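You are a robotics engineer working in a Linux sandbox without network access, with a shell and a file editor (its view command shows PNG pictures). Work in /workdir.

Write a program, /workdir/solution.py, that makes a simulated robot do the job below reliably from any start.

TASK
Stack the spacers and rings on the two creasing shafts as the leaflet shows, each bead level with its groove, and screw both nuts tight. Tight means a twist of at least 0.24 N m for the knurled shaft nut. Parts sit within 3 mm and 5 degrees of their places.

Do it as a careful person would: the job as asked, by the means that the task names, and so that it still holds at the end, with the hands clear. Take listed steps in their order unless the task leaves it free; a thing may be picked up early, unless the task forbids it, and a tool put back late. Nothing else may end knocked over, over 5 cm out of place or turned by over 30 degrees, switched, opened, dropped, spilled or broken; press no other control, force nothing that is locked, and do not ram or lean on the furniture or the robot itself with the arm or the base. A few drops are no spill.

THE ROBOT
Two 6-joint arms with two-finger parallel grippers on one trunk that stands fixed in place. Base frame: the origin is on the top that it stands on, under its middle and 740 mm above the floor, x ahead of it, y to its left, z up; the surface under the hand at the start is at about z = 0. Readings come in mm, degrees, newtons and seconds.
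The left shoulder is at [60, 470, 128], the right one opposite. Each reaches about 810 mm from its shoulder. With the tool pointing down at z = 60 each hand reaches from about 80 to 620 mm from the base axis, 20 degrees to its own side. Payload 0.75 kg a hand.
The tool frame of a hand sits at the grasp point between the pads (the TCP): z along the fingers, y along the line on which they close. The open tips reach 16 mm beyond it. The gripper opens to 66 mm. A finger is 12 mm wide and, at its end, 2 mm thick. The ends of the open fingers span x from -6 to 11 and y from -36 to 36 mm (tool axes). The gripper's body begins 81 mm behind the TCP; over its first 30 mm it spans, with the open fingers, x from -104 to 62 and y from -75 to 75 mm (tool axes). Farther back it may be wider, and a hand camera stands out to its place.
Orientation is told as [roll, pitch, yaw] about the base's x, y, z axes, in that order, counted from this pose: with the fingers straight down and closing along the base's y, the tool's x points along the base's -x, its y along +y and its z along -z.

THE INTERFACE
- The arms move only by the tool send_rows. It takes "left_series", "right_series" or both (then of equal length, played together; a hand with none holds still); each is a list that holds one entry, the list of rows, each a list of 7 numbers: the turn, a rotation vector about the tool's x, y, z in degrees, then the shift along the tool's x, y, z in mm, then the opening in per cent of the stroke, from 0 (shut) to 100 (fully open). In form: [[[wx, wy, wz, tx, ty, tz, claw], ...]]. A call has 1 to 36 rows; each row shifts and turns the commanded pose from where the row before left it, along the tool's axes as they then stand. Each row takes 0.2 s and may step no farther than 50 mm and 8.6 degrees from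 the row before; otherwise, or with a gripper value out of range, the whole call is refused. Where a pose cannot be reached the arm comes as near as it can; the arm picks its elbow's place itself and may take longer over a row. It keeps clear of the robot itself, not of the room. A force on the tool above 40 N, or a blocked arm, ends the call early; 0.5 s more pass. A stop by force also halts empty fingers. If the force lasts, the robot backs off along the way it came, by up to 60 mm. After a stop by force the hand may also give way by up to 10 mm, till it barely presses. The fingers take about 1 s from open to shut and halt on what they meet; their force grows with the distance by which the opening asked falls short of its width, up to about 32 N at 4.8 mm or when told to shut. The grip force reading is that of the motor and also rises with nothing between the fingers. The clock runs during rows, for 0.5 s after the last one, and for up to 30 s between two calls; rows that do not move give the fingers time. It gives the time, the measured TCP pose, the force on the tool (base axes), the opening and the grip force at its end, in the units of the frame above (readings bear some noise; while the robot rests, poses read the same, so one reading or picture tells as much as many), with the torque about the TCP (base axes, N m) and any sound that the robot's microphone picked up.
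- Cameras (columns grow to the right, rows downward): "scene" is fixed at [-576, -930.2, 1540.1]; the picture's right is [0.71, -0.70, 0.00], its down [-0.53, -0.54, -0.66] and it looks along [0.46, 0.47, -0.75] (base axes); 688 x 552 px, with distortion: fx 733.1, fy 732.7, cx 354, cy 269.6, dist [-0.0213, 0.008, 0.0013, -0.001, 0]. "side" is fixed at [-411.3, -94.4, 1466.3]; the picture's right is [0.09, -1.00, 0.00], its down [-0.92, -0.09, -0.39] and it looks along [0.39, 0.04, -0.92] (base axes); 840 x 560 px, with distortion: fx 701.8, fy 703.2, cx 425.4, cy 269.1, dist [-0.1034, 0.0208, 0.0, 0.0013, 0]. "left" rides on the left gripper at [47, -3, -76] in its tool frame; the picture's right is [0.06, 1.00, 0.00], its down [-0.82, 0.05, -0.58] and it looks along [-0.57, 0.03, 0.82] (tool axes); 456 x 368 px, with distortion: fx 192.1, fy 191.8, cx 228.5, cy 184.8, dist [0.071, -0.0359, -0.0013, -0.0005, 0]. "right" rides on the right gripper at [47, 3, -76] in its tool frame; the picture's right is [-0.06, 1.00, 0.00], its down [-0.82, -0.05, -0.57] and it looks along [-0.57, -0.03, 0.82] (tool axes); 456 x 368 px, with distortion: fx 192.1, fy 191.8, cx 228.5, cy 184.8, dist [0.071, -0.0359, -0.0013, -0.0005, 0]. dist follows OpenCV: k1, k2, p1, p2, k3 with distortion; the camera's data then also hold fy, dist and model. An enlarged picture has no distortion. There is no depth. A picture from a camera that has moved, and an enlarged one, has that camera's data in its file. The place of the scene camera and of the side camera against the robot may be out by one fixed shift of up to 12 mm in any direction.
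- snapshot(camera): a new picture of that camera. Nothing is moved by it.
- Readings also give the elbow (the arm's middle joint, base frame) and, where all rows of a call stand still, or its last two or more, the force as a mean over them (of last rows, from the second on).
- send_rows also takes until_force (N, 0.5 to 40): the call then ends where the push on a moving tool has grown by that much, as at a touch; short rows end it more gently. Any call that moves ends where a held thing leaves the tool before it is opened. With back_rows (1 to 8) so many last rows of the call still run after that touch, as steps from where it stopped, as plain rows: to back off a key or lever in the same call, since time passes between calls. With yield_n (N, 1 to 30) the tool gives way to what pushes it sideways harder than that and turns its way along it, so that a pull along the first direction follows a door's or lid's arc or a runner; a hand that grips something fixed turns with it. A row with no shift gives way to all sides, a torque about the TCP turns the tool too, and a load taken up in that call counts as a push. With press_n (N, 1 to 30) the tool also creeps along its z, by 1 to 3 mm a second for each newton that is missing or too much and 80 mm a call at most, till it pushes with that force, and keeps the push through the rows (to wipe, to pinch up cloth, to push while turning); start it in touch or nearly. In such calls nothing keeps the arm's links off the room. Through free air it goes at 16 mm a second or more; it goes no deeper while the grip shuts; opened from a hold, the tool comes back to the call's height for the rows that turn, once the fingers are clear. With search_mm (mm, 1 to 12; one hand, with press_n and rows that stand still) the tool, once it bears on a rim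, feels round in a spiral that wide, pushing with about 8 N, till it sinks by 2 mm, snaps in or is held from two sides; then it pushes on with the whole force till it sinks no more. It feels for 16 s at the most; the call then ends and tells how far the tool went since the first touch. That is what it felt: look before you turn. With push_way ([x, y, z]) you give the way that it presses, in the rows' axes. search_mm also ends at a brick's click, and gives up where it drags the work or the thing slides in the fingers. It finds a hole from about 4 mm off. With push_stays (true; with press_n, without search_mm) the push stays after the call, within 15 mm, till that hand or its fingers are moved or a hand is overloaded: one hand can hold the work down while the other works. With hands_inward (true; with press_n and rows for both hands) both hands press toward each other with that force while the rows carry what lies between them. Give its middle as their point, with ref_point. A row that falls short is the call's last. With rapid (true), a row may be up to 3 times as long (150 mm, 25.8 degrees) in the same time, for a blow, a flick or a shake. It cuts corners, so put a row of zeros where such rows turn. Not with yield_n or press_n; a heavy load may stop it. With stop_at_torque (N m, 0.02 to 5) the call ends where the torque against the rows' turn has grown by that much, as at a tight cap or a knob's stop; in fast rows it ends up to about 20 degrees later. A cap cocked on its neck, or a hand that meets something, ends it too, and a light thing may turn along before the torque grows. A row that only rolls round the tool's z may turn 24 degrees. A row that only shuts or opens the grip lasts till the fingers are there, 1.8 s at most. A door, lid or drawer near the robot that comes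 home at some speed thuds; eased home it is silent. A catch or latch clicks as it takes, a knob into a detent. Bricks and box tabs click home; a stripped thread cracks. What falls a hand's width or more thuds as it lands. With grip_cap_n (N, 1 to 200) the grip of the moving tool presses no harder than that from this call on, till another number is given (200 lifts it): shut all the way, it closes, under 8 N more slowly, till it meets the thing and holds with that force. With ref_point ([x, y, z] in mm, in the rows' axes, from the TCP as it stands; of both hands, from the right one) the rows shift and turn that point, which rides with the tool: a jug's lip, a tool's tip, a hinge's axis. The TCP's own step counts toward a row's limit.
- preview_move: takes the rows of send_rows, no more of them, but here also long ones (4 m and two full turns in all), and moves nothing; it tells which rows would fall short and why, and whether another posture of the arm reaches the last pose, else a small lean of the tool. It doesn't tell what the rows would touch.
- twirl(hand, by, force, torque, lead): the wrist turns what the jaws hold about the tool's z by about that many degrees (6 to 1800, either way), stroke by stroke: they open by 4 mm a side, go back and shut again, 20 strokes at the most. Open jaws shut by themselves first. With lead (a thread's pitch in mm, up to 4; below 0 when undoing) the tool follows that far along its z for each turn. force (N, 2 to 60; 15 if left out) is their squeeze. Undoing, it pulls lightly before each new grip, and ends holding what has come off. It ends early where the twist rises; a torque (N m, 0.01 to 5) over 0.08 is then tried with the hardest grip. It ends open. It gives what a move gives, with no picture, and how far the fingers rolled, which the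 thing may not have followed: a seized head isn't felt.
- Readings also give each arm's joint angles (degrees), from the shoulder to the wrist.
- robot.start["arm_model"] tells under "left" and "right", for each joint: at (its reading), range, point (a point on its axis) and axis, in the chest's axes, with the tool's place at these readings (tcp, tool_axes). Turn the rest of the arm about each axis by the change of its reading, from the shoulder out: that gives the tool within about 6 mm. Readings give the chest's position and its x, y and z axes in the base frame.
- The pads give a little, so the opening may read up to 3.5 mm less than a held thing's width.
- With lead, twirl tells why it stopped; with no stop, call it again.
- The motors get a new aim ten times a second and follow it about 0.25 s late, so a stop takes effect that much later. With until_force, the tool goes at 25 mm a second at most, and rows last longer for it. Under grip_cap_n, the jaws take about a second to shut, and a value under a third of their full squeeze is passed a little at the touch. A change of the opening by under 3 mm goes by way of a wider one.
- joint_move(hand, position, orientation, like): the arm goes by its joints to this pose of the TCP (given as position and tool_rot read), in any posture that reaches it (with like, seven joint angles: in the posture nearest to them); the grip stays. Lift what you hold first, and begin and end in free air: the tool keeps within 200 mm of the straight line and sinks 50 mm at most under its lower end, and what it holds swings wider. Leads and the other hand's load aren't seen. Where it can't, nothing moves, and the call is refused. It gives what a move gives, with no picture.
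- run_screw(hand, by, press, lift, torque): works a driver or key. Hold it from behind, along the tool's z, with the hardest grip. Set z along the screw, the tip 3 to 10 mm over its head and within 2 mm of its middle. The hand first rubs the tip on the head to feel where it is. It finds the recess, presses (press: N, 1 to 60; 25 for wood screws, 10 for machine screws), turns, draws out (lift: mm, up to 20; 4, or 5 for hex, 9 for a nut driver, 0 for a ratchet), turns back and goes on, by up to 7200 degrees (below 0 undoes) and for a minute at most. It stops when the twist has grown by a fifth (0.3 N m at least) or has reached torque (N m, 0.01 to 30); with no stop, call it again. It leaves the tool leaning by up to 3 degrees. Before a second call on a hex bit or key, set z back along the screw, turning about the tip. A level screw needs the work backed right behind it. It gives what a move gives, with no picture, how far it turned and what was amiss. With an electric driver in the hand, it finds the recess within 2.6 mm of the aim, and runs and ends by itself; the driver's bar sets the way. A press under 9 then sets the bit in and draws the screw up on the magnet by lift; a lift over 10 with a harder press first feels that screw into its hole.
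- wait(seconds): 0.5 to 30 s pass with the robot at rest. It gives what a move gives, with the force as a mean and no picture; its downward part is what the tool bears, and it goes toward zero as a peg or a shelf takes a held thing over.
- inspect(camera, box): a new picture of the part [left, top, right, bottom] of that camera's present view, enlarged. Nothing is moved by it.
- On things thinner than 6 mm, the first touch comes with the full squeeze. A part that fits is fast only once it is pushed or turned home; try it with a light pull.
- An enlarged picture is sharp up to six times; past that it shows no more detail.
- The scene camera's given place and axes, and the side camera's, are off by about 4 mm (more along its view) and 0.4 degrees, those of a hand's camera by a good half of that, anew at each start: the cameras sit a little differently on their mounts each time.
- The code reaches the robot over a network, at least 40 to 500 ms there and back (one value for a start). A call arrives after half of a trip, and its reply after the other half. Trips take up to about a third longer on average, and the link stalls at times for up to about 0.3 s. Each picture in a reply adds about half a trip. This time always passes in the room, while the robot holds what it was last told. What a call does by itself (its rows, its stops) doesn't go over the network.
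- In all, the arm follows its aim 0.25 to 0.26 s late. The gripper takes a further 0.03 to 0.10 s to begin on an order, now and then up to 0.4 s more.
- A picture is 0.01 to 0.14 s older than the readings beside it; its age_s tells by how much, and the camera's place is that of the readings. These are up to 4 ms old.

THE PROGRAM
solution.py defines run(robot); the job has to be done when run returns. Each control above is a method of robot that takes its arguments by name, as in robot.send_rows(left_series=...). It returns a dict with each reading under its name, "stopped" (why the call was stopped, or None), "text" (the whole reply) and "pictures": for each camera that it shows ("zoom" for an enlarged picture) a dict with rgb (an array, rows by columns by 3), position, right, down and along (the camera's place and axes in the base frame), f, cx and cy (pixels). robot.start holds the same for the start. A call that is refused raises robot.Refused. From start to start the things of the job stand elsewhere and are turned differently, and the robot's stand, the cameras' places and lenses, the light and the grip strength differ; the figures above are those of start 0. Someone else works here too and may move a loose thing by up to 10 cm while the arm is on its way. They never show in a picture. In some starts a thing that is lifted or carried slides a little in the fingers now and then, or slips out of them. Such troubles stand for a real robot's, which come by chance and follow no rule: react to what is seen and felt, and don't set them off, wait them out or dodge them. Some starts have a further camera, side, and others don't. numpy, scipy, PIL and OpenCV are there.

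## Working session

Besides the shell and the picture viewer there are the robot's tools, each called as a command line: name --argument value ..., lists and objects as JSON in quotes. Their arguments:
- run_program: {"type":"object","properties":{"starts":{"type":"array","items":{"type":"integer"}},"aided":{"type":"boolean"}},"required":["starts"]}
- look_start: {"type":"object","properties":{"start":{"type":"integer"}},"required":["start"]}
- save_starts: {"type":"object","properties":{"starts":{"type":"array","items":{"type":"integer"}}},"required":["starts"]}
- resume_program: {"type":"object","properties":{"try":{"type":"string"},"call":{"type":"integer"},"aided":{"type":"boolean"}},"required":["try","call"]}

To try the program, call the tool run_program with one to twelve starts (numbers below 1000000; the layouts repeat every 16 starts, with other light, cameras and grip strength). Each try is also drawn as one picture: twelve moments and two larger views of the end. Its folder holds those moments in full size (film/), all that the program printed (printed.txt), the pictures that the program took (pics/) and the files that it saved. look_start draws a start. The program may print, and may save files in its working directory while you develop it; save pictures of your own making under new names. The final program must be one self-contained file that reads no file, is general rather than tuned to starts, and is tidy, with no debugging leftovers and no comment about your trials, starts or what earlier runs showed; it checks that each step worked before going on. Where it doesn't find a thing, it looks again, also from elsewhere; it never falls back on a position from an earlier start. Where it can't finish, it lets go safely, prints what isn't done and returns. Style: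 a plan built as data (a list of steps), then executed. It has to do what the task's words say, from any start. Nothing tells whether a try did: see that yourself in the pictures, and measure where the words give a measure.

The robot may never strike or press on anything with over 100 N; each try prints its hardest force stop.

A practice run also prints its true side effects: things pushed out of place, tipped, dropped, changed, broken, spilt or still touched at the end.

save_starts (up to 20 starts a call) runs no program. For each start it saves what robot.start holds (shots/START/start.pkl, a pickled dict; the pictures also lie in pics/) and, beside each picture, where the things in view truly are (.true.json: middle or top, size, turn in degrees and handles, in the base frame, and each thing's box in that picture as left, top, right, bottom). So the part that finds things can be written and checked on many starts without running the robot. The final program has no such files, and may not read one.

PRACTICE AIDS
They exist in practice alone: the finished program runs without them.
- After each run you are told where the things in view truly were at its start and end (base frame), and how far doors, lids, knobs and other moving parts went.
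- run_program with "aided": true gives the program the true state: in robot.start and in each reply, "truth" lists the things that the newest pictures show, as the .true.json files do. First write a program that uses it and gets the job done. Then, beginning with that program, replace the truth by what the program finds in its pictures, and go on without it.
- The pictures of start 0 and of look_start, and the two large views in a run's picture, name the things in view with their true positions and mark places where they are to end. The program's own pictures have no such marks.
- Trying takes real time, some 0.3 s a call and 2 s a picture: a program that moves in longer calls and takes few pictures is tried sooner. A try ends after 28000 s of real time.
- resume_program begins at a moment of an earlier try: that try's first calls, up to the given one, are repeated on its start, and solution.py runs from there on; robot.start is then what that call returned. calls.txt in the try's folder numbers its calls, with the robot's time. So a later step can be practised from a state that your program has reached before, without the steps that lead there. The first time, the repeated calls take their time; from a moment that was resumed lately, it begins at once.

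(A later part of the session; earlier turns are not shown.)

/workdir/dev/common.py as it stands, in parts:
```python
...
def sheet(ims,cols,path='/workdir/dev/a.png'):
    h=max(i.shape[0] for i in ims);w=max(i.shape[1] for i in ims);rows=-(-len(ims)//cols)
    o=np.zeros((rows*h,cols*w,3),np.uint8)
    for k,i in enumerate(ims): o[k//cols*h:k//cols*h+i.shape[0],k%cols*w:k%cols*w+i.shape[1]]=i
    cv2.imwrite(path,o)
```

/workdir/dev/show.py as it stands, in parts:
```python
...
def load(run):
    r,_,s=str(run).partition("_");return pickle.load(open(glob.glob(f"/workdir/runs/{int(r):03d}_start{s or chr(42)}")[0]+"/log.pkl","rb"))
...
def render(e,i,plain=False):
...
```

run_program --starts '[11,12,15,16,17,18,19,20]' --aided true

```text
start 11: the program ran to its end; ended at 1043 s after 655 calls; force stops 0; side effects: none; picture: runs/024_start11/film.png
truly, at the start (base frame, mm): blue spacer middle [222.0, -257.0, 7.0], turned 20.0 degrees; brass bead ring middle [119.0, 260.0, 7.0], turned -113.0 degrees; silver spacer middle [286.0, 288.0, 21.0], turned 48.0 degrees; brass bead ring middle [70.0, 165.0, 7.0], turned 81.0 degrees; orange spacer middle [290.0, 85.0, 12.0], turned -78.0 degrees; red spacer middle [269.0, 361.0, 5.0], turned -41.0 degrees; black groove ring middle [102.0, -121.0, 11.0], turned 62.0 degrees; purple spacer middle [199.0, -182.0, 17.0], turned 67.0 degrees; black groove ring middle [143.0, -348.0, 11.0], turned 27.0 degrees; green spacer middle [259.0, -102.0, 10.0], turned -115.0 degrees; knurled shaft nut middle [257.0, 214.0, 8.0], turned -145.0 degrees; knurled shaft nut middle [-3.0, -159.0, 8.0], turned -142.0 degrees; rubber feed roller middle [252.0, -635.0, 24.0], turned 180.0 degrees; roller rest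 middle [215.0, -635.0, 14.0], turned -90.0 degrees; brass glue roller middle [180.0, -641.0, 25.0], turned 180.0 degrees; glue trough middle [70.0, -645.0, 14.0], turned -90.0 degrees
truly, at the end (base frame, mm): blue spacer middle [180.0, 70.0, 47.0], turned 66.0 degrees; brass bead ring middle [180.0, 70.0, 61.0], turned -115.0 degrees; silver spacer middle [180.0, 70.0, 89.0], turned 10.0 degrees; brass bead ring middle [180.0, 70.0, 117.0], turned 91.0 degrees; orange spacer middle [180.0, 70.0, 136.0], turned -112.0 degrees; red spacer middle [180.0, -40.0, 45.0], turned -93.0 degrees; black groove ring middle [180.0, -40.0, 61.0], turned 127.0 degrees; purple spacer middle [180.0, -40.0, 89.0], turned 75.0 degrees; black groove ring middle [180.0, -40.0, 117.0], turned 118.0 degrees; green spacer middle [180.0, -40.0, 138.0], turned -46.0 degrees; knurled shaft nut middle [180.0, 70.0, 155.0], turned -178.0 degrees; knurled shaft nut middle [180.0, -40.0, 155.0], turned 166.0 degrees; rubber feed roller middle [252.0, -635.0, 24.0], turned 180.0 degrees; roller rest middle [215.0, -635.0, 14.0], turned -90.0 degrees; brass glue roller middle [180.0, -641.0, 25.0], turned 180.0 degrees; glue trough middle [70.0, -645.0, 14.0], turned -90.0 degrees
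Both shafts are stacked and both nuts are tight.

start 12: the program ran to its end; ended at 1160 s after 711 calls; force stops 0; side effects: none; picture: runs/024_start12/film.png
truly, at the start (base frame, mm): blue spacer middle [249.0, -138.0, 7.0], turned -129.0 degrees; brass bead ring middle [319.0, 277.0, 7.0], turned 15.0 degrees; silver spacer middle [251.0, 15.0, 21.0], turned -135.0 degrees; brass bead ring middle [194.0, 273.0, 7.0], turned -74.0 degrees; orange spacer middle [24.0, 150.0, 12.0], turned -61.0 degrees; red spacer middle [106.0, -52.0, 5.0], turned -68.0 degrees; black groove ring middle [233.0, -242.0, 11.0], turned 121.0 degrees; purple spacer middle [371.0, -257.0, 17.0], turned 103.0 degrees; black groove ring middle [91.0, -324.0, 11.0], turned 38.0 degrees; green spacer middle [173.0, -151.0, 10.0], turned 123.0 degrees; knurled shaft nut middle [306.0, 181.0, 8.0], turned -78.0 degrees; knurled shaft nut middle [13.0, -96.0, 8.0], turned 72.0 degrees; leaflet middle [455.0, 12.0, 133.0], turned -94.0 degrees; rubber feed roller middle [252.0, -635.0, 24.0], turned 180.0 degrees; roller rest middle [215.0, -635.0, 14.0], turned -90.0 degrees; brass glue roller middle [180.0, -641.0, 25.0], turned 180.0 degrees
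truly, at the end (base frame, mm): blue spacer middle [180.0, 70.0, 47.0], turned -144.0 degrees; brass bead ring middle [180.0, 70.0, 117.0], turned 2.0 degrees; silver spacer middle [180.0, 70.0, 89.0], turned 141.0 degrees; brass bead ring middle [180.0, 70.0, 61.0], turned -95.0 degrees; orange spacer middle [180.0, 70.0, 136.0], turned -71.0 degrees; red spacer middle [180.0, -40.0, 45.0], turned -51.0 degrees; black groove ring middle [180.0, -40.0, 61.0], turned 137.0 degrees; purple spacer middle [180.0, -40.0, 89.0], turned 81.0 degrees; black groove ring middle [180.0, -40.0, 117.0], turned -49.0 degrees; green spacer middle [180.0, -40.0, 138.0], turned 148.0 degrees; knurled shaft nut middle [180.0, 70.0, 155.0], turned -159.0 degrees; knurled shaft nut middle [180.0, -40.0, 155.0], turned 8.0 degrees; rubber feed roller middle [252.0, -635.0, 24.0], turned 180.0 degrees; roller rest middle [215.0, -635.0, 14.0], turned -90.0 degrees; brass glue roller middle [180.0, -641.0, 25.0], turned 180.0 degrees
Both shafts are stacked and both nuts are tight.

start 15: the program ran to its end; ended at 1132 s after 714 calls; force stops 0; side effects: none; picture: runs/024_start15/film.png
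truly, at the start (base frame, mm): blue spacer middle [247.0, -154.0, 7.0], turned -84.0 degrees; brass bead ring middle [5.0, 317.0, 7.0], turned 60.0 degrees; silver spacer middle [237.0, 181.0, 21.0], turned 93.0 degrees; brass bead ring middle [292.0, 256.0, 7.0], turned 12.0 degrees; orange spacer middle [235.0, 334.0, 12.0], turned 10.0 degrees; red spacer middle [28.0, 171.0, 5.0], turned 153.0 degrees; black groove ring middle [250.0, 66.0, 11.0], turned 17.0 degrees; purple spacer middle [98.0, -137.0, 17.0], turned -50.0 degrees; black groove ring middle [140.0, -328.0, 11.0], turned 36.0 degrees; green spacer middle [112.0, -236.0, 10.0], turned -147.0 degrees; knurled shaft nut middle [159.0, 336.0, 8.0], turned 136.0 degrees; knurled shaft nut middle [272.0, -23.0, 8.0], turned -138.0 degrees; leaflet middle [416.0, -74.0, 133.0], turned -92.0 degrees; rubber feed roller middle [252.0, -635.0, 24.0], turned 180.0 degrees; roller rest middle [215.0, -635.0, 14.0], turned -90.0 degrees; brass glue roller middle [180.0, -641.0, 25.0], turned 180.0 degrees
truly, at the end (base frame, mm): blue spacer middle [180.0, 70.0, 47.0], turned -65.0 degrees; brass bead ring middle [180.0, 70.0, 117.0], turned 131.0 degrees; silver spacer middle [180.0, 70.0, 89.0], turned 73.0 degrees; brass bead ring middle [180.0, 70.0, 61.0], turned -27.0 degrees; orange spacer middle [180.0, 70.0, 136.0], turned -34.0 degrees; red spacer middle [180.0, -40.0, 45.0], turned 155.0 degrees; black groove ring middle [180.0, -40.0, 117.0], turned 92.0 degrees; purple spacer middle [180.0, -40.0, 89.0], turned -64.0 degrees; black groove ring middle [180.0, -40.0, 61.0], turned 83.0 degrees; green spacer middle [180.0, -40.0, 138.0], turned -93.0 degrees; knurled shaft nut middle [180.0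, 70.0, 155.0], turned 69.0 degrees; knurled shaft nut middle [180.0, -40.0, 155.0], turned -73.0 degrees; rubber feed roller middle [252.0, -635.0, 24.0], turned 180.0 degrees; roller rest middle [215.0, -635.0, 14.0], turned -90.0 degrees; brass glue roller middle [180.0, -641.0, 25.0], turned 180.0 degrees; glue trough middle [70.0, -645.0, 14.0], turned -90.0 degrees
Both shafts are stacked and both nuts are tight.

start 16: the program ran to its end; ended at 1055 s after 741 calls; force stops 0; side effects: none; picture: runs/024_start16/film.png
truly, at the start (base frame, mm): blue spacer middle [239.0, -414.0, 7.0], turned -42.0 degrees; brass bead ring middle [114.0, 226.0, 7.0], turned -54.0 degrees; silver spacer middle [322.0, 197.0, 21.0], turned 168.0 degrees; brass bead ring middle [240.0, 21.0, 7.0], turned -63.0 degrees; orange spacer middle [29.0, 199.0, 12.0], turned -139.0 degrees; red spacer middle [220.0, -53.0, 5.0], turned -33.0 degrees; black groove ring middle [42.0, -174.0, 11.0], turned -138.0 degrees; purple spacer middle [142.0, -342.0, 17.0], turned 64.0 degrees; black groove ring middle [16.0, -295.0, 11.0], turned -41.0 degrees; green spacer middle [105.0, -263.0, 10.0], turned -148.0 degrees; knurled shaft nut middle [175.0, 335.0, 8.0], turned 127.0 degrees; knurled shaft nut middle [-59.0, -239.0, 8.0], turned -94.0 degrees; rubber feed roller middle [202.0, -685.0, 24.0], turned 180.0 degrees; leaflet middle [424.0, -83.0, 133.0], turned -91.0 degrees; roller rest middle [165.0, -685.0, 14.0], turned -90.0 degrees; brass glue roller middle [130.0, -691.0, 25.0], turned 180.0 degrees
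truly, at the end (base frame, mm): blue spacer middle [130.0, 20.0, 47.0], turned -99.0 degrees; brass bead ring middle [130.0, 20.0, 61.0], turned -62.0 degrees; silver spacer middle [130.0, 20.0, 89.0], turned 173.0 degrees; brass bead ring middle [130.0, 20.0, 117.0], turned -41.0 degrees; orange spacer middle [130.0, 20.0, 136.0], turned -133.0 degrees; red spacer middle [130.0, -90.0, 45.0], turned -8.0 degrees; black groove ring middle [130.0, -90.0, 61.0], turned -139.0 degrees; purple spacer middle [130.0, -90.0, 89.0], turned 71.0 degrees; black groove ring middle [130.0, -90.0, 117.0], turned -68.0 degrees; green spacer middle [130.0, -90.0, 138.0], turned -150.0 degrees; knurled shaft nut middle [130.0, -90.0, 155.0], turned -168.0 degrees; knurled shaft nut middle [130.0, 20.0, 155.0], turned 157.0 degrees; rubber feed roller middle [202.0, -685.0, 24.0], turned 180.0 degrees; roller rest middle [165.0, -685.0, 14.0], turned -90.0 degrees; brass glue roller middle [130.0, -691.0, 25.0], turned 180.0 degrees
Setback in 'put a purple spacer on the groove shaft': the pose is out of reach
Setback in 'put a purple spacer on the groove shaft': the purple spacer is not where it was
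Setback in 'put a purple spacer on the groove shaft': the pose is out of reach
Both shafts are stacked and both nuts are tight.

start 17: the program ran to its end; ended at 1005 s after 722 calls; force stops 0; side effects: none; picture: runs/024_start17/film.png
truly, at the start (base frame, mm): blue spacer middle [296.0, 156.0, 7.0], turned -95.0 degrees; brass bead ring middle [237.0, 429.0, 7.0], turned 74.0 degrees; silver spacer middle [15.0, 86.0, 21.0], turned -3.0 degrees; brass bead ring middle [40.0, 297.0, 7.0], turned -178.0 degrees; orange spacer middle [104.0, 162.0, 12.0], turned 121.0 degrees; red spacer middle [280.0, -4.0, 5.0], turned -151.0 degrees; black groove ring middle [132.0, -228.0, 11.0], turned -17.0 degrees; purple spacer middle [259.0, -130.0, 17.0], turned -40.0 degrees; black groove ring middle [243.0, -228.0, 11.0], turned -172.0 degrees; green spacer middle [100.0, -92.0, 10.0], turned -108.0 degrees; knurled shaft nut middle [304.0, 235.0, 8.0], turned 53.0 degrees; knurled shaft nut middle [-24.0, -261.0, 8.0], turned 85.0 degrees; leaflet middle [467.0, 73.0, 133.0], turned -91.0 degrees; rubber feed roller middle [252.0, -635.0, 24.0], turned 180.0 degrees; roller rest middle [215.0, -635.0, 14.0], turned -90.0 degrees; brass glue roller middle [180.0, -641.0, 25.0], turned 180.0 degrees
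truly, at the end (base frame, mm): blue spacer middle [180.0, 70.0, 47.0], turned -121.0 degrees; brass bead ring middle [180.0, 70.0, 61.0], turned -23.0 degrees; silver spacer middle [180.0, 70.0, 89.0], turned 53.0 degrees; brass bead ring middle [180.0, 70.0, 117.0], turned 157.0 degrees; orange spacer middle [180.0, 70.0, 136.0], turned -80.0 degrees; red spacer middle [180.0, -40.0, 45.0], turned -144.0 degrees; black groove ring middle [180.0, -40.0, 61.0], turned -19.0 degrees; purple spacer middle [180.0, -40.0, 89.0], turned -28.0 degrees; black groove ring middle [180.0, -40.0, 117.0], turned -155.0 degrees; green spacer middle [180.0, -40.0, 138.0], turned 147.0 degrees; knurled shaft nut middle [180.0, 70.0, 155.0], turned 6.0 degrees; knurled shaft nut middle [180.0, -40.0, 155.0], turned 38.0 degrees; rubber feed roller middle [252.0, -635.0, 24.0], turned 180.0 degrees; roller rest middle [215.0, -635.0, 14.0], turned -90.0 degrees; brass glue roller middle [180.0, -641.0, 25.0], turned 180.0 degrees; glue trough middle [70.0, -645.0, 14.0], turned -90.0 degrees
Setback in 'put a silver spacer on the bead shaft': the silver spacer is not where it was
Both shafts are stacked and both nuts are tight.

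start 18: the program ran to its end; ended at 978 s after 691 calls; force stops 0; side effects: none; picture: runs/024_start18/film.png
truly, at the start (base frame, mm): blue spacer middle [219.0, -185.0, 7.0], turned -171.0 degrees; brass bead ring middle [136.0, 224.0, 7.0], turned 7.0 degrees; silver spacer middle [61.0, 321.0, 21.0], turned -10.0 degrees; brass bead ring middle [165.0, 352.0, 7.0], turned -93.0 degrees; orange spacer middle [260.0, 213.0, 12.0], turned 144.0 degrees; red spacer middle [280.0, 76.0, 5.0], turned -66.0 degrees; black groove ring middle [-1.0, -219.0, 11.0], turned -32.0 degrees; purple spacer middle [299.0, -18.0, 17.0], turned 161.0 degrees; black groove ring middle [167.0, -292.0, 11.0], turned 175.0 degrees; green spacer middle [134.0, -168.0, 10.0], turned 37.0 degrees; knurled shaft nut middle [29.0, 102.0, 8.0], turned -86.0 degrees; knurled shaft nut middle [30.0, -90.0, 8.0], turned -50.0 degrees; rubber feed roller middle [252.0, -635.0, 24.0], turned 180.0 degrees; roller rest middle [215.0, -635.0, 14.0], turned -90.0 degrees; brass glue roller middle [180.0, -641.0, 25.0], turned 180.0 degrees; glue trough middle [70.0, -645.0, 14.0], turned -90.0 degrees
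truly, at the end (base frame, mm): blue spacer middle [180.0, 70.0, 47.0], turned -142.0 degrees; brass bead ring middle [180.0, 70.0, 61.0], turned 3.0 degrees; silver spacer middle [180.0, 70.0, 89.0], turned 1.0 degrees; brass bead ring middle [180.0, 70.0, 117.0], turned -91.0 degrees; orange spacer middle [180.0, 70.0, 136.0], turned 118.0 degrees; red spacer middle [180.0, -40.0, 45.0], turned -115.0 degrees; black groove ring middle [180.0, -40.0, 117.0], turned -63.0 degrees; purple spacer middle [180.0, -40.0, 89.0], turned 172.0 degrees; black groove ring middle [180.0, -40.0, 61.0], turned -171.0 degrees; green spacer middle [180.0, -40.0, 138.0], turned 1.0 degrees; knurled shaft nut middle [180.0, 70.0, 155.0], turned -154.0 degrees; knurled shaft nut middle [180.0, -40.0, 155.0], turned -84.0 degrees; rubber feed roller middle [252.0, -635.0, 24.0], turned 180.0 degrees; roller rest middle [215.0, -635.0, 14.0], turned -90.0 degrees; brass glue roller middle [180.0, -641.0, 25.0], turned 180.0 degrees; glue trough middle [70.0, -645.0, 14.0], turned -90.0 degrees
Setback in 'put a silver spacer on the bead shaft': the pose is out of reach
Both shafts are stacked and both nuts are tight.

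start 19: the program ran to its end; ended at 1000 s after 695 calls; force stops 0; side effects: none; picture: runs/024_start19/film.png
truly, at the start (base frame, mm): blue spacer middle [93.0, -106.0, 7.0], turned 107.0 degrees; brass bead ring middle [282.0, 118.0, 7.0], turned -143.0 degrees; silver spacer middle [235.0, 250.0, 21.0], turned -55.0 degrees; brass bead ring middle [75.0, 84.0, 7.0], turned -38.0 degrees; orange spacer middle [282.0, 21.0, 12.0], turned -41.0 degrees; red spacer middle [305.0, 256.0, 5.0], turned -87.0 degrees; black groove ring middle [365.0, -297.0, 11.0], turned 145.0 degrees; purple spacer middle [157.0, -150.0, 17.0], turned -140.0 degrees; black groove ring middle [273.0, -181.0, 11.0], turned 120.0 degrees; green spacer middle [238.0, -252.0, 10.0], turned -160.0 degrees; knurled shaft nut middle [100.0, 227.0, 8.0], turned 33.0 degrees; knurled shaft nut middle [33.0, -167.0, 8.0], turned -53.0 degrees; rubber feed roller middle [252.0, -635.0, 24.0], turned 180.0 degrees; roller rest middle [215.0, -635.0, 14.0], turned -90.0 degrees; brass glue roller middle [180.0, -641.0, 25.0], turned 180.0 degrees; glue trough middle [70.0, -645.0, 14.0], turned -90.0 degrees
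truly, at the end (base frame, mm): blue spacer middle [180.0, 70.0, 47.0], turned 126.0 degrees; brass bead ring middle [180.0, 70.0, 61.0], turned -160.0 degrees; silver spacer middle [180.0, 70.0, 89.0], turned -79.0 degrees; brass bead ring middle [180.0, 70.0, 117.0], turned -67.0 degrees; orange spacer middle [180.0, 70.0, 136.0], turned -125.0 degrees; red spacer middle [180.0, -40.0, 45.0], turned 178.0 degrees; black groove ring middle [180.0, -40.0, 117.0], turned -174.0 degrees; purple spacer middle [180.0, -40.0, 89.0], turned -115.0 degrees; black groove ring middle [180.0, -40.0, 61.0], turned 140.0 degrees; green spacer middle [180.0, -40.0, 138.0], turned -141.0 degrees; knurled shaft nut middle [180.0, 70.0, 155.0], turned 27.0 degrees; knurled shaft nut middle [180.0, -40.0, 155.0], turned -147.0 degrees; rubber feed roller middle [252.0, -635.0, 24.0], turned 180.0 degrees; roller rest middle [215.0, -635.0, 14.0], turned -90.0 degrees; brass glue roller middle [180.0, -641.0, 25.0], turned 180.0 degrees; leaflet middle [458.0, 117.0, 133.0], turned -84.0 degrees
Setback in 'put a brass bead ring on the bead shaft': the hand cannot come down on the brass bead ring this way
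Both shafts are stacked and both nuts are tight.

start 20: the program ran to its end; ended at 1086 s after 732 calls; force stops 0; side effects: none; picture: runs/024_start20/film.png
truly, at the start (base frame, mm): blue spacer middle [184.0, -189.0, 7.0], turned 2.0 degrees; brass bead ring middle [263.0, 150.0, 7.0], turned -78.0 degrees; silver spacer middle [25.0, 129.0, 21.0], turned -168.0 degrees; brass bead ring middle [292.0, 306.0, 7.0], turned -158.0 degrees; orange spacer middle [266.0, -41.0, 12.0], turned -100.0 degrees; red spacer middle [175.0, 185.0, 5.0], turned -54.0 degrees; black groove ring middle [268.0, 25.0, 11.0], turned 12.0 degrees; purple spacer middle [269.0, -150.0, 17.0], turned 134.0 degrees; black groove ring middle [375.0, -270.0, 11.0], turned -104.0 degrees; green spacer middle [168.0, -336.0, 10.0], turned -4.0 degrees; knurled shaft nut middle [275.0, 413.0, 8.0], turned 152.0 degrees; knurled shaft nut middle [98.0, -184.0, 8.0], turned -128.0 degrees; leaflet middle [435.0, 8.0, 133.0], turned -94.0 degrees; rubber feed roller middle [252.0, -635.0, 24.0], turned 180.0 degrees; roller rest middle [215.0, -635.0, 14.0], turned -90.0 degrees; brass glue roller middle [180.0, -641.0, 25.0], turned 180.0 degrees
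truly, at the end (base frame, mm): blue spacer middle [180.0, 70.0, 47.0], turned 26.0 degrees; brass bead ring middle [180.0, 70.0, 117.0], turned -53.0 degrees; silver spacer middle [180.0, 70.0, 89.0], turned -179.0 degrees; brass bead ring middle [180.0, 70.0, 61.0], turned 161.0 degrees; orange spacer middle [180.0, 70.0, 136.0], turned -165.0 degrees; red spacer middle [180.0, -40.0, 45.0], turned -69.0 degrees; black groove ring middle [180.0, -40.0, 117.0], turned 67.0 degrees; purple spacer middle [180.0, -40.0, 89.0], turned 144.0 degrees; black groove ring middle [180.0, -40.0, 61.0], turned -156.0 degrees; green spacer middle [180.0, -40.0, 138.0], turned 37.0 degrees; knurled shaft nut middle [180.0, 70.0, 155.0], turned 79.0 degrees; knurled shaft nut middle [180.0, -40.0, 155.0], turned -153.0 degrees; rubber feed roller middle [252.0, -635.0, 24.0], turned 180.0 degrees; roller rest middle [215.0, -635.0, 14.0], turned -90.0 degrees; brass glue roller middle [180.0, -641.0, 25.0], turned 180.0 degrees
Setback in 'put a red spacer on the groove shaft': the red spacer is not where it was
Both shafts are stacked and both nuts are tight.
```

```bash
cd /workdir; python3 dev/stat.py 24
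```

```text
024_start11 sight 0.57#154-,0.61/0.74 | exami 0.64#126knu,0.66/0.79 z-2..2 | check 0.55#28blu,0.57/0.77 | level 0.69#167knu,0.72/0.83 z-0..1 | grip_ 0.45#142knu,0.49/0.6 | twist ['0.57', '0.55'] Fz 11.4 feel 0 relay 0
024_start12 sight 0.37#10-,0.44/0.67 | exami 0.65#126knu,0.66/0.76 z-2..2 | check 0.58#127knu,0.61/0.75 | level 0.73#168knu,0.74/0.81 z-0..2 | grip_ 0.48#165knu,0.49/0.59 | twist ['0.57', '0.66'] Fz 9.6 feel 0 relay 0
024_start15 sight 0.57#156-,0.64/0.73 | exami 0.58#95bla,0.65/0.76 z-2..2 | check 0.57#128knu,0.57/0.75 | level 0.68#170knu,0.72/0.82 z-0..1 | grip_ 0.54#145knu,0.55/0.6 | twist ['0.17', '0.57'] Fz 6.4 feel 0 relay 0
024_start16 sight 0.54#165-,0.6/0.72 | exami 0.05#79pur,0.63/0.74 z-2..1 | check 0.49#98bra,0.52/0.75 | level 0.69#166knu,0.72/0.83 z0..1 | grip_ 0.48#175knu,0.49/0.57 | twist ['0.54', '0.55'] Fz 10.3 feel 0 relay 0
      260 TROUBLE the pose is out of reach
      273 TROUBLE the purple spacer is not where it was
      290 TROUBLE the pose is out of reach
024_start17 sight 0.61#10-,0.62/0.75 | exami 0.06#65sil,0.62/0.78 z-2..2 | check 0.57#48bra,0.57/0.79 | level 0.71#135knu,0.73/0.8 z-0..1 | grip_ 0.47#144knu,0.55/0.61 | twist ['0.64', '0.57'] Fz 8.1 feel 0 relay 0
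      224 TROUBLE the silver spacer is not where it was
024_start18 sight 0.59#107-,0.59/0.71 | exami 0.63#131knu,0.64/0.76 z-1..2 | check 0.6#132knu,0.62/0.75 | level 0.72#138knu,0.74/0.81 z-0..1 | grip_ 0.51#148knu,0.51/0.61 | twist ['0.54', '0.62'] Fz 9.3 feel 0 relay 0
      229 TROUBLE the pose is out of reach
024_start19 sight 0.56#155-,0.6/0.71 | exami 0.6#87bra,0.62/0.75 z-2..2 | check 0.59#128knu,0.6/0.73 | level 0.71#169knu,0.72/0.82 z-1..1 | grip_ 0.48#142knu,0.48/0.58 | twist ['0.55', '0.68'] Fz 7.4 feel 0 relay 0
      299 TROUBLE the hand cannot come down on the brass bead ring this way
024_start20 sight 0.61#157-,0.61/0.72 | exami 0.05#36red,0.64/0.77 z-4..2 | check 0.54#114ora,0.58/0.71 | level 0.68#172knu,0.71/0.83 z-0..1 | grip_ 0.47#146knu,0.49/0.6 | twist ['0.57', '0.38'] Fz 7.5 feel 0 relay 0
       97 TROUBLE the red spacer is not where it was
```

```bash
cd /workdir; grep -n -B14 -A3 "TROUBLE" runs/024_start16/trace.txt | cut -c1-190 | head -90
```

```text
212- 245 stack purple spacer groove
213- 245 look_over right [ 141.4 -343.6    0.1]
214- 248   #74 parts [('gre', 0.94, 105, -263), ('pur', 0.93, 142, -342), ('bla', 0.85, 15, -295)]
215- 248 pick purple spacer ('right', -24, 57, 79)
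216- 251     slide pick z 76.4 err [-2.   0.9 -0.7] [-0.5  0.2 -0.3] F [1.8 2.1 3.1] w 50.0
217- 252   #75 examine pur 0.8 82 [ 0.  -0.  -0.  -0.8  0.6 -0. ] z -0.0
218- 253     slide pick z 53.4 err [ 0.2 -0.5  0.2] [ 0.2 -0.  -0.2] F [1.3 1.1 4.8] w 50.0
219- 254   #76 examine pur 0.76 82 [ 0.  -0.  -0.   0.1  0.4 -0. ] z -0.0
220- 255     slide settle z 51.4 err [ 0.3 -0.2  0.2] [0.2 0.1 0.1] F [1.  0.2 4.5] w 50.0
221- 256     slide pick z 31.4 err [-0.7  0.7 -0.2] [-0.1 -0.4  0.1] F [0.8 1.  5.8] w 50.0
222- 257     slide settle z 28.4 err [-0.1 -0.5 -0.2] [-0.1  0.3  0.2] F [-1.3 -0.3  5.2] w 50.0
223- 259     slide pick z 78.0 err [-0.6 -1.6 -0.3] [-0.  -0.2 -0.2] F [ 0.1  0.2 -7.8] w 32.5
224- 260   #77 check_load pur 0.87 62 [-0.3 -7.1 -0.   4.   0.3 -1.2] z 48.1
225- 260 bring_over right groove 79.42507264148371
226: 260 TROUBLE the pose is out of reach
227- 260 let_go
228- 261 put_down right [ 190. -330.    0.] 47.16347840714614
229- 262     slide rise z 225.2 err [ 0.1 -0.3  2.8] [ 0.1 11.8 -0.2] F [-2.  -3.3 -5.9] w 32.5
230- 264     slide put_down z 43.1 err [2.5 3.2 2.3] [-0.1 -0.5 -0.1] F [1.7 1.1 3.6] w 32.5
231- 265     slide lower z 29.6 err [-0.3  0.3  0.5] [-0.1 -0.3  0.3] F [1.2 1.5 3.3] w 32.5
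232- 265 release right
233- 267     slide rise z 206.8 err [-0.4 -1.6 -1.3] [ 0.1  0.6 -0.1] F [ 0.3 -0.1 -6.1] w 49.6
234- 267 stack purple spacer groove
235- 267 look_over right [ 190. -330.    0.]
236- 269   #78 parts [('pur', 0.77, 188, -334)]
237- 269 pick purple spacer ('right', -12, 47, 79)
238- 272     slide pick z 78.8 err [-0.4 -0.3  0.5] [-0.1  0.1  0.6] F [1.4 0.5 5.2] w 49.6
239- 273   #79 examine pur 0.05 109 [-0.   0.  -0.   3.6  9.7  0.3] z 0.9
240: 273 TROUBLE the purple spacer is not where it was
241- 273 let_go
242- 276     slide rise z 209.8 err [-1.8 -1.4 -5. ] [ 0.2 13.1 -0. ] F [-0.3  0.  -6. ] w 52.0
243- 276 stack purple spacer groove
244- 276 look_over right [ 187.8 -334.4    0.6]
245- 278   #80 parts [('gre', 0.94, 105, -263), ('pur', 0.86, 133, -341)]
246- 278 pick purple spacer ('right', -24, 61, 79)
247- 281     slide pick z 75.8 err [-1.6  0.2 -1. ] [-0.   0.4 -0.4] F [0.2 1.5 4.4] w 49.8
248- 282   #81 examine pur 0.8 82 [-0.  -0.   0.  -0.1  1.5 -1. ] z -1.6
249- 283     slide pick z 51.8 err [-0.2 -0.5 -0.5] [ 0.1  0.4 -0.2] F [1.2 2.8 4.3] w 49.8
250- 284   #82 examine pur 0.72 82 [-0.  -0.  -0.  -0.1  0.1  0.1] z -1.5
251- 285     slide settle z 50.0 err [ 0.2  0.8 -0.1] [-0.  -0.3  0.1] F [1.5 2.  4.7] w 49.8
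252- 286     slide pick z 30.0 err [-0.5 -0.6  0.8] [-0.1 -0.2 -0.1] F [0.7 0.4 4.2] w 49.8
253- 287     slide settle z 27.0 err [-0.1  0.3 -0. ] [-0.  -0.2 -0.1] F [0.3 0.8 5.1] w 49.8
254- 289     slide pick z 75.8 err [-1.3 -1.8 -0.7] [ 0.2  0.6 -0.1] F [ 0.4  1.  -7.9] w 32.8
255- 290   #83 check_load pur 0.89 62 [-0.3 -7.3  0.   5.1  0.2  1. ] z 47.6
256- 290 bring_over right groove 79.42507264148371
257: 290 TROUBLE the pose is out of reach
258- 290 let_go
259- 291 put_down right [ 190. -330.    0.] 47.16347840714614
260- 292     slide rise z 223.1 err [-0.8 -0.   1.8] [ 0.3 12.2  0. ] F [-0.3 -1.  -5.5] w 32.8
```

```bash
cd /workdir; for s in 15 20; do echo == $s; grep -n "roll\|tighten\|grip_nut" runs/024_start$s/trace.txt | grep -v "slide" | awk '{ if ($0 ~ / 2 2 q5/) { match($0,/q5 [^ ]+/); q=substr($0,RSTART+3,RLENGTH-3); match($0,/twist [^ ]+/); printf "%s:%s ", q, substr($0,RSTART+6,RLENGTH-6) } else if ($0 ~ /True|tighten/) print "\n" substr($0,1,150) }'; echo; done
```

```text
== 15

422: 471 tighten bead

461: 527     roll 299.5 8.5 q5 71.7 twist -0.26 tcp [184.9  58.2 165.7] w 34.2 True
149.8:0.32 147.4:0.2 145.0:0.19 143.2:0.18 140.5:0.11 138.5:0.05 136.2:0.01 134.9:0.13 133.2:0.24 132.0:0.35 130.2:0.36 128.7:0.4 127.1:0.48 124.5:0.47 149.4:0.27 147.6:0.3 145.7:0.3 143.8:0.32 140.8:0.18 138.9:0.17 136.8:0.11 134.4:0.12 131.8:-0.01 130.8:0.19 129.2:0.17 127.6:0.3 126.3:0.41 124.8:0.53 149.9:0.29 149.1:0.43 146.6:0.45 145.0:0.5 143.1:0.46 140.6:0.4 137.2:0.13 135.8:0.23 133.7:0.23 132.2:0.33 130.7:0.4 128.7:0.39 127.0:0.43 123.0:0.17 
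544: 620 tighten groove

598: 693     roll 299.3 8.5 q5 -83.0 twist -0.26 tcp [185.3 -50.2 166.5] w 34.3 True
-148.4:0.07 -147.0:0.05 -145.8:0.26 -144.4:0.34 -142.7:0.4 -141.0:0.51 -139.6:0.52 -137.9:0.57 
== 20

448: 497 tighten bead

488: 554     roll 298.8 8.5 q5 81.4 twist -0.18 tcp [174.7  72.4 164.9] w 34.2 True
149.5:0.13 147.0:0.07 145.3:0.11 144.5:0.34 142.8:0.38 140.8:0.39 139.0:0.43 137.4:0.49 135.8:0.52 133.7:0.57 
537: 609 tighten groove

582: 671     roll 299.4 8.5 q5 -71.9 twist -0.2 tcp [174.8 -39.8 164.5] w 34.3 True
-150.6:0.27 -148.8:0.24 -146.4:0.24 -144.6:0.24 -142.0:0.15 -139.6:0.06 -137.4:0.04 -136.3:0.2 -134.5:0.25 -133.1:0.29 -131.2:0.37 -129.6:0.35 -127.6:0.41 -125.5:0.44 -147.3:0.29 -146.4:0.37 -144.3:0.38 -142.0:0.33 -139.7:0.26 -137.3:0.24 -135.4:0.27 -132.4:0.08 -129.8:0.02 -128.5:0.1 -127.2:0.24 -125.6:0.31 -123.7:0.37 -122.5:0.43 -147.8:0.33 -146.3:0.48 -144.1:0.44 -142.0:0.39 -140.6:0.48 -138.1:0.44 -134.2:0.12 -133.6:0.4 -130.8:0.19 -129.0:0.23 -127.5:0.32 -125.7:0.37 -124.0:0.41 -122.1:0.38 
```

```bash
cd /workdir; for s in 7 8 9 10; do echo == $s; grep -A3 "DROP" runs/023_start$s/trace.txt | grep -B1 -A2 "look_over" | grep -A1 look_over | grep -v "^--" | cut -c1-170; done; grep -c . runs/023_start9/trace.txt; grep -h "left the tool" runs/0*/trace.txt | wc -l; grep -H "left the tool" runs/01[5-9]*/trace.txt runs/02[0-2]*/trace.txt | grep TEXT | cut -c1-150
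```

```text
== 7
  75 look_over right [252. -72.   0.]
  77   #34 parts [('knu', 0.9, 275, -214), ('pur', 0.88, 199, -180), ('bla', 0.8, 122, -150), ('sil', 0.73, 259, -68), ('ora', 0.7, 301, 89)]
 107 look_over left [301.3  89.7  -0.4]
 109   #45 parts [('ora', 0.93, 300, 88), ('sil', 0.84, 259, -70), ('red', 0.61, 288, 236)]
 133 look_over left [233.  67.   0.]
 135   #55 parts [('sil', 0.91, 260, -70), ('ora', 0.59, 243, 69)]
 164 look_over right [  75.5 -223.5    0.1]
 166   #66 parts [('bla', 0.79, 121, -150), ('gre', 0.78, 48, -181), ('bla', 0.73, 76, -224)]
 193 look_over right [ 266.8 -298.3    0.4]
 195   #76 parts [('knu', 0.68, 276, -212), ('blu', 0.66, 269, -298)]
 218 look_over right [ 276.4 -212.4    0.1]
 220   #86 parts [('pur', 0.89, 193, -181), ('bla', 0.82, 122, -149), ('knu', 0.63, 277, -213)]
 249 look_over left [ 87.6 162.4  -0. ]
 251   #96 parts [('bra', 0.9, 87, 162)]
 278 look_over left [288.3 235.8   0. ]
 280   #106 parts [('red', 0.88, 289, 234), ('bra', 0.78, 353, 335)]
 304 look_over left [177.  339.1  -0. ]
 306   #116 parts [('knu', 0.96, 176, 338), ('red', 0.83, 288, 228)]
== 8
  79 look_over right [286.7  18.7   0. ]
  81   #34 parts [('pur', 0.91, 286, 19), ('knu', 0.88, 268, 126)]
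 108 look_over right [320.  -3.   0.]
 110   #44 parts []
 143 look_over right [ 118.3 -156.7   -0.1]
 145   #55 parts [('gre', 0.94, 118, -157), ('knu', 0.82, 149, -275)]
 171 look_over right [ 269.7 -376.6   -0.2]
 173   #65 parts [('knu', 0.88, 150, -273), ('bla', 0.75, 270, -377)]
 194 look_over right [ 258. -387.    0.]
 196   #75 parts [('knu', 0.89, 150, -273), ('bla', 0.73, 253, -381)]
 226 look_over right [ 149.4 -275.3   -1.3]
 228   #86 parts [('blu', 0.95, 285, -115), ('gre', 0.94, 135, -151), ('knu', 0.92, 150, -275), ('bla', 0.86, 252, -381)]
 253 look_over right [ 208. -162.    0.]
 255   #96 parts [('blu', 0.95, 285, -115), ('gre', 0.94, 134, -152), ('knu', 0.93, 202, -156)]
 287 look_over left [ 11.5 114.4   0. ]
 289   #107 parts [('red', 0.87, 13, 115)]
 318 look_over left [268.2 125.6   0.2]
 320   #117 parts [('knu', 0.87, 267, 126), ('bra', 0.85, 176, 202), ('sil', 0.79, 391, 278)]
 349 look_over right [ 208. -162.    0.]
 351   #127 parts [('blu', 0.96, 285, -115), ('gre', 0.96, 134, -152), ('knu', 0.94, 202, -156)]
== 9
  77 look_over left [ 41. 332.   0.]
  79   #34 parts [('red', 0.75, -6, 285)]
 108 look_over right [ 178. -162.    0.]
 110   #45 parts [('knu', 0.92, 130, -211), ('blu', 0.87, 119, -140), ('bla', 0.84, 237, -285), ('bra', 0.83, 253, -18)]
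 137 look_over left [188. 325.   0.]
 139   #56 parts []
 169 look_over right [-1911. -2869.     0.]
 169 TROUBLE there is no room to look from
 197 look_over right [ 120.  -139.7    0.1]
 199   #77 parts [('knu', 0.9, 131, -211), ('bra', 0.81, 252, -19), ('blu', 0.78, 119, -140), ('bla', 0.76, 228, -218)]
 223 look_over right [ 130.6 -211.5   -0.5]
 225   #87 parts [('knu', 0.93, 130, -212), ('blu', 0.93, 91, -131)]
 251 look_over left [ 62.6 141.5   0.1]
 253   #97 parts [('knu', 0.89, 159, 178), ('bra', 0.81, 62, 142)]
 275 look_over left [ 58. 124.   0.]
 277   #107 parts [('knu', 0.88, 159, 178)]
 305 look_over left [159.  177.8  -0.7]
 307   #118 parts [('knu', 0.92, 158, 179)]
 332 look_over left [130. 209.   0.]
 334   #128 parts [('knu', 0.9, 133, 201), ('red', 0.89, 69, 64), ('ora', 0.37, 189, 317)]
== 10
  77 look_over left [ 30. 347.   0.]
  79   #34 parts [('knu', 0.95, 70, 276), ('sil', 0.86, 40, 344)]
 108 look_over right [ 227. -414.    0.]
 110   #45 parts [('gre', 0.94, 126, -257), ('knu', 0.91, 105, -322)]
 144 look_over right [ 126.2 -256.6    0. ]
 146   #56 parts [('gre', 0.94, 124, -258), ('knu', 0.94, 102, -323), ('bla', 0.86, 277, -121)]
 170 look_over right [ 276.9 -121.2    0.1]
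 172   #66 parts [('bra', 0.85, 268, 27), ('bla', 0.84, 279, -121)]
 199 look_over right [ 213.3 -301.6    1. ]
 201   #76 parts [('knu', 0.91, 104, -322), ('blu', 0.91, 212, -302)]
 223 look_over right [  60. -560.    0.]
 223 TROUBLE there is no room to look from
 248 look_over left [103. 147.   0.]
 250   #96 parts [('knu', 0.92, 113, 145), ('ora', 0.92, 228, 205), ('red', 0.92, 82, 66)]
 280 look_over left [81.8 66.4  0.4]
 282   #107 parts [('red', 0.91, 83, 66), ('knu', 0.89, 114, 145), ('bla', 0.87, 41, -98)]
 312 look_over left [113.7 145.1   0.3]
 314   #117 parts [('knu', 0.92, 114, 145), ('ora', 0.92, 228, 205), ('red', 0.91, 90, 58)]
 335 look_over left [109. 146.   0.]
 337   #127 parts [('knu', 0.93, 119, 144), ('ora', 0.91, 228, 205), ('red', 0.91, 90, 58)]
282
18
runs/020_start1/trace.txt: 492     TEXT 682.9 stopped in row 1 (right hand): the held thing left the tool; the commanded pose is now the measured one
runs/020_start2/trace.txt: 242     TEXT 310.3 stopped in row 6 (left hand): the held thing left the tool; the commanded pose is now the measured one
runs/020_start2/trace.txt: 357     TEXT 451.8 stopped in row 6 (left hand): the held thing left the tool; the commanded pose is now the measured one
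runs/020_start2/trace.txt: 850     TEXT 1001.7 stopped in row 6 (right hand): the held thing left the tool; the commanded pose is now the measured one
```

```bash
cd /workdir/dev; cat > t16.py <<'E'
from show import *
ims=[]
for r,i in [('23_8',44),('23_9',34),('23_9',45),('23_9',56),('23_9',107),('23_10',45),('23_7',55),('23_9',128),('23_9',104)]:
    ims.append(render(load(r)[i],i,True))
sheet([cv2.resize(i,None,fx=.8,fy=.8) for i in ims],3)
E
python3 t16.py
```

```text
(no output)
```

View /workdir/dev/a.png

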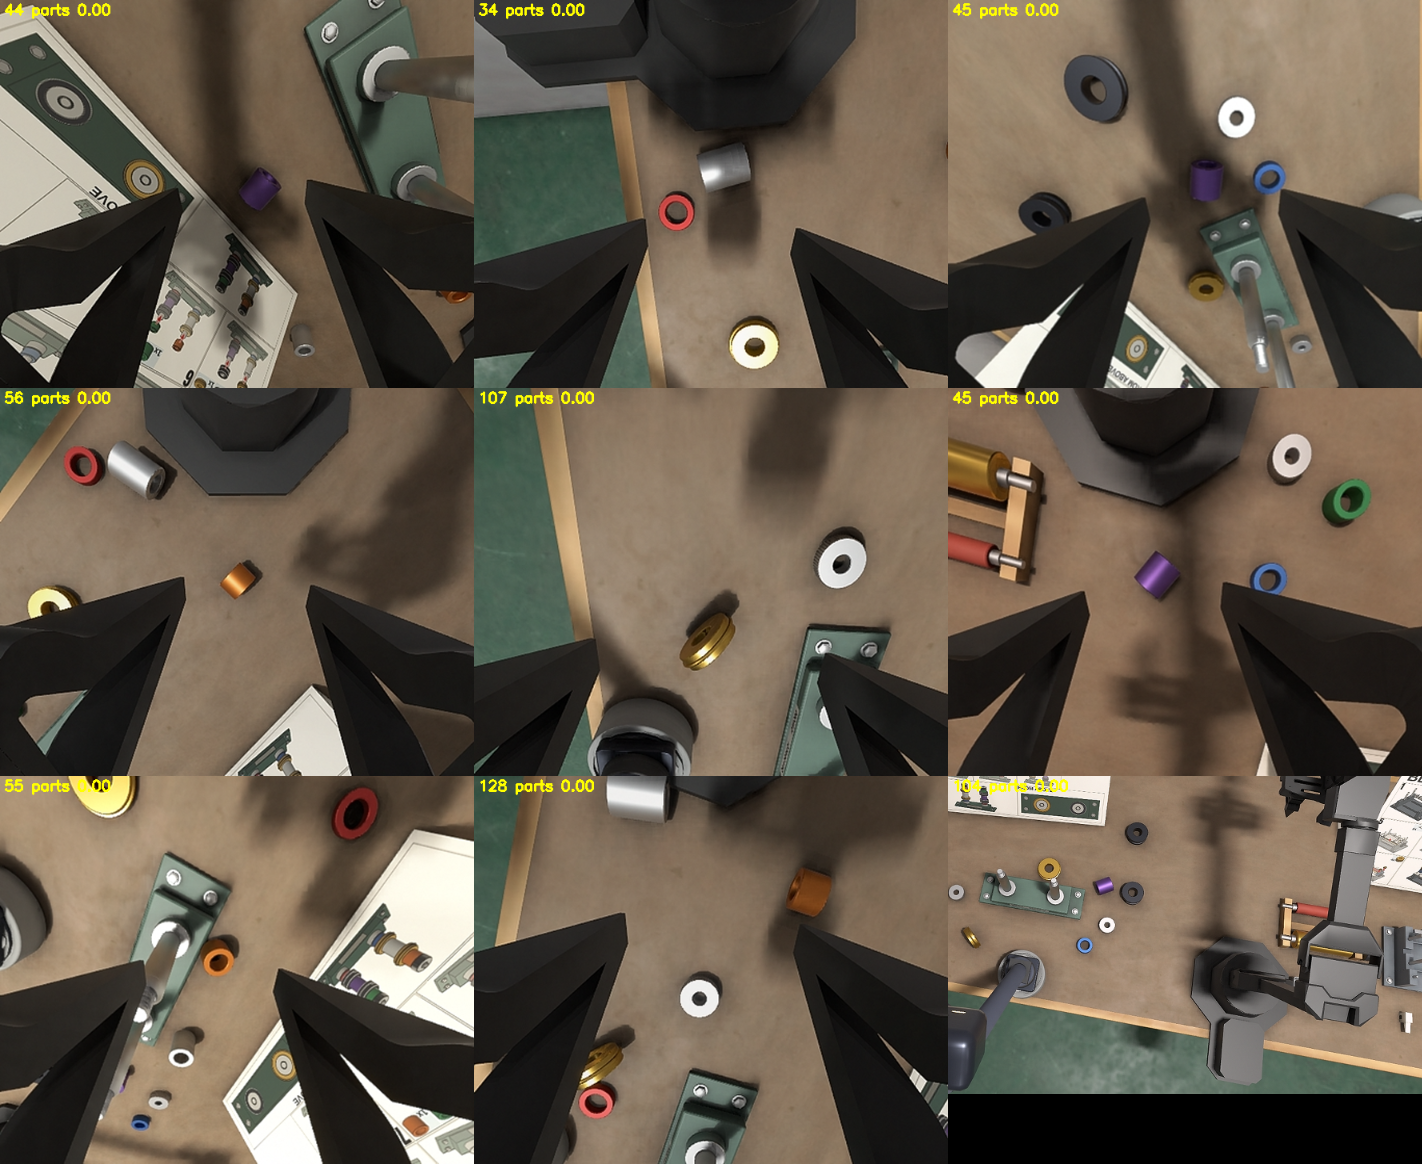

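```bash
cd /workdir/dev; cat > t17.py <<'E'
import re,glob,collections,numpy as np
D=collections.defaultdict(list)
for f in sorted(glob.glob('/workdir/runs/02[04]_*/trace.txt')):
    cur=None
    for l in open(f):
        m=re.search(r"pick (\w+) .*\('(\w+)', (-?\d+), (-?\d+), (-?\d+)\)",l)
        if m: cur=(m[1],int(m[3]));n=0;tot=np.zeros(6)
        m=re.search(r'check_load \S+ ([\d.]+) \d+ \[(.*)\]',l)
        if m and cur:
            tot+=np.array(m[2].split(),float);n+=1
            if n==3: D[cur[::-1]].append(tot.copy())
for k in sorted(D):
    v=np.array(D[k]);print(k,len(v),'tilt',v[:,1].round().astype(int).tolist()[:14],'x',v[:,3].mean().round(1),'z',v[:,5].mean().round(1))
E
python3 t17.py; grep -B8 TROUBLE ../runs/024_start18/trace.txt | cut -c1-150;  grep "pick silver" ../runs/024_start18/trace.txt
```

```text
(-24, 'black') 2 tilt [0, 0] x 0.2 z -0.2
(-24, 'blue') 2 tilt [-2, -2] x 1.2 z -1.1
(-24, 'brass') 1 tilt [-1] x 0.8 z 0.4
(-24, 'silver') 1 tilt [-8] x 4.4 z -0.6
(-12, 'black') 2 tilt [0, 0] x 0.4 z -0.0
(-12, 'brass') 4 tilt [-1, -1, 0, 0] x 0.2 z 1.6
(-12, 'green') 1 tilt [0] x -0.7 z -0.3
(-12, 'knurled') 1 tilt [2] x -1.6 z 1.9
(-12, 'purple') 1 tilt [0] x 0.2 z -0.1
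(-12, 'silver') 1 tilt [0] x -0.7 z -0.3
(0, 'black') 17 tilt [0, 0, 0, 0, 0, -2, 0, 0, -1, -1, -1, 0, 0, 0] x 0.3 z 0.3
(0, 'blue') 2 tilt [-1, -1] x 0.6 z -0.9
(0, 'brass') 18 tilt [0, -1, 0, 0, 0, 0, 0, 0, -1, -1, -1, -1, -1, -1] x 0.2 z 0.1
(0, 'green') 10 tilt [0, -1, -1, -1, -1, -1, -1, -1, -1, 0] x 0.7 z -1.4
(0, 'knurled') 13 tilt [0, 0, 1, 0, -1, 1, 1, 1, 0, 0, 1, 1, 1] x -1.0 z 1.9
(0, 'orange') 10 tilt [0, -1, 0, -1, -1, -1, -1, -1, -1, -1] x 0.7 z -0.4
(0, 'purple') 7 tilt [-1, 0, -1, -1, -1, -1, -1] x 0.7 z -0.9
(0, 'red') 1 tilt [-1] x 0.7 z -1.6
(0, 'silver') 8 tilt [2, 0, 0, 0, 0, 0, 0, -1] x -0.1 z -0.3
(12, 'black') 1 tilt [-1] x 0.9 z -0.1
(12, 'blue') 2 tilt [-1, -1] x 0.7 z -0.6
(12, 'brass') 3 tilt [-2, -1, -1] x -0.4 z 0.3
(12, 'knurled') 8 tilt [-2, 0, 0, -1, -2, -2, -1, -1] x 0.4 z -0.3
(12, 'orange') 1 tilt [-1] x 1.8 z -0.1
(12, 'purple') 4 tilt [-1, -1, -1, -1] x 1.8 z -1.0
(12, 'red') 5 tilt [-1, -1, -1, -1, -1] x 0.5 z -0.3
(24, 'black') 2 tilt [-1, 0] x 1.0 z 0.8
(24, 'blue') 8 tilt [-1, 0, -5, -1, -1, -1, -1, -1] x 1.2 z -1.4
(24, 'knurled') 2 tilt [-1, 0] x -1.2 z 1.0
(24, 'orange') 1 tilt [-1] x 1.7 z -0.7
(24, 'red') 8 tilt [-2, -1, 0, 2, -1, -1, -1, -1] x 0.2 z -0.4
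(24, 'silver') 2 tilt [-1, -2] x 1.2 z -0.4
(34, 'green') 1 tilt [-1] x 0.3 z -0.9
 222     slide pick z 62.9 err [-0.5  0.   0.2] [ 0.2 -0.3  0.1] F [ 0.1 -2.   5.5] w 50.2
 223   #67 examine sil 0.64 82 [-0.  -0.  -0.   0.1 -0.1 -0.2] z 1.3
 224     slide settle z 60.7 err [ 0.3  0.2 -0.8] [-0.   0.  -0.1] F [ 0.6 -0.9  4.4] w 50.2
 225     slide pick z 40.7 err [-0.1 -0.  -0.2] [-0.1 -0.   0. ] F [ 0.1 -1.5  4.8] w 50.2
 226     slide settle z 37.7 err [-0.1 -0.4  0.1] [-0.1 -0.   0. ] F [ 0.7 -1.5  4.6] w 50.2
 228     slide pick z 87.5 err [-0.1  2.6 -1. ] [ 0.   0.1 -0.2] F [ 0.  -0.4 -8.2] w 32.2
 229   #68 check_load sil 0.75 64 [-0.5 -5.8  0.   4.   0.7 -0.5] z 49.5
 229 bring_over left bead -117.82259758838444
 229 TROUBLE the pose is out of reach
 217 pick silver spacer ('left', -24, -88, -118)
 238 pick silver spacer ('left', -12, -87, -73)
```

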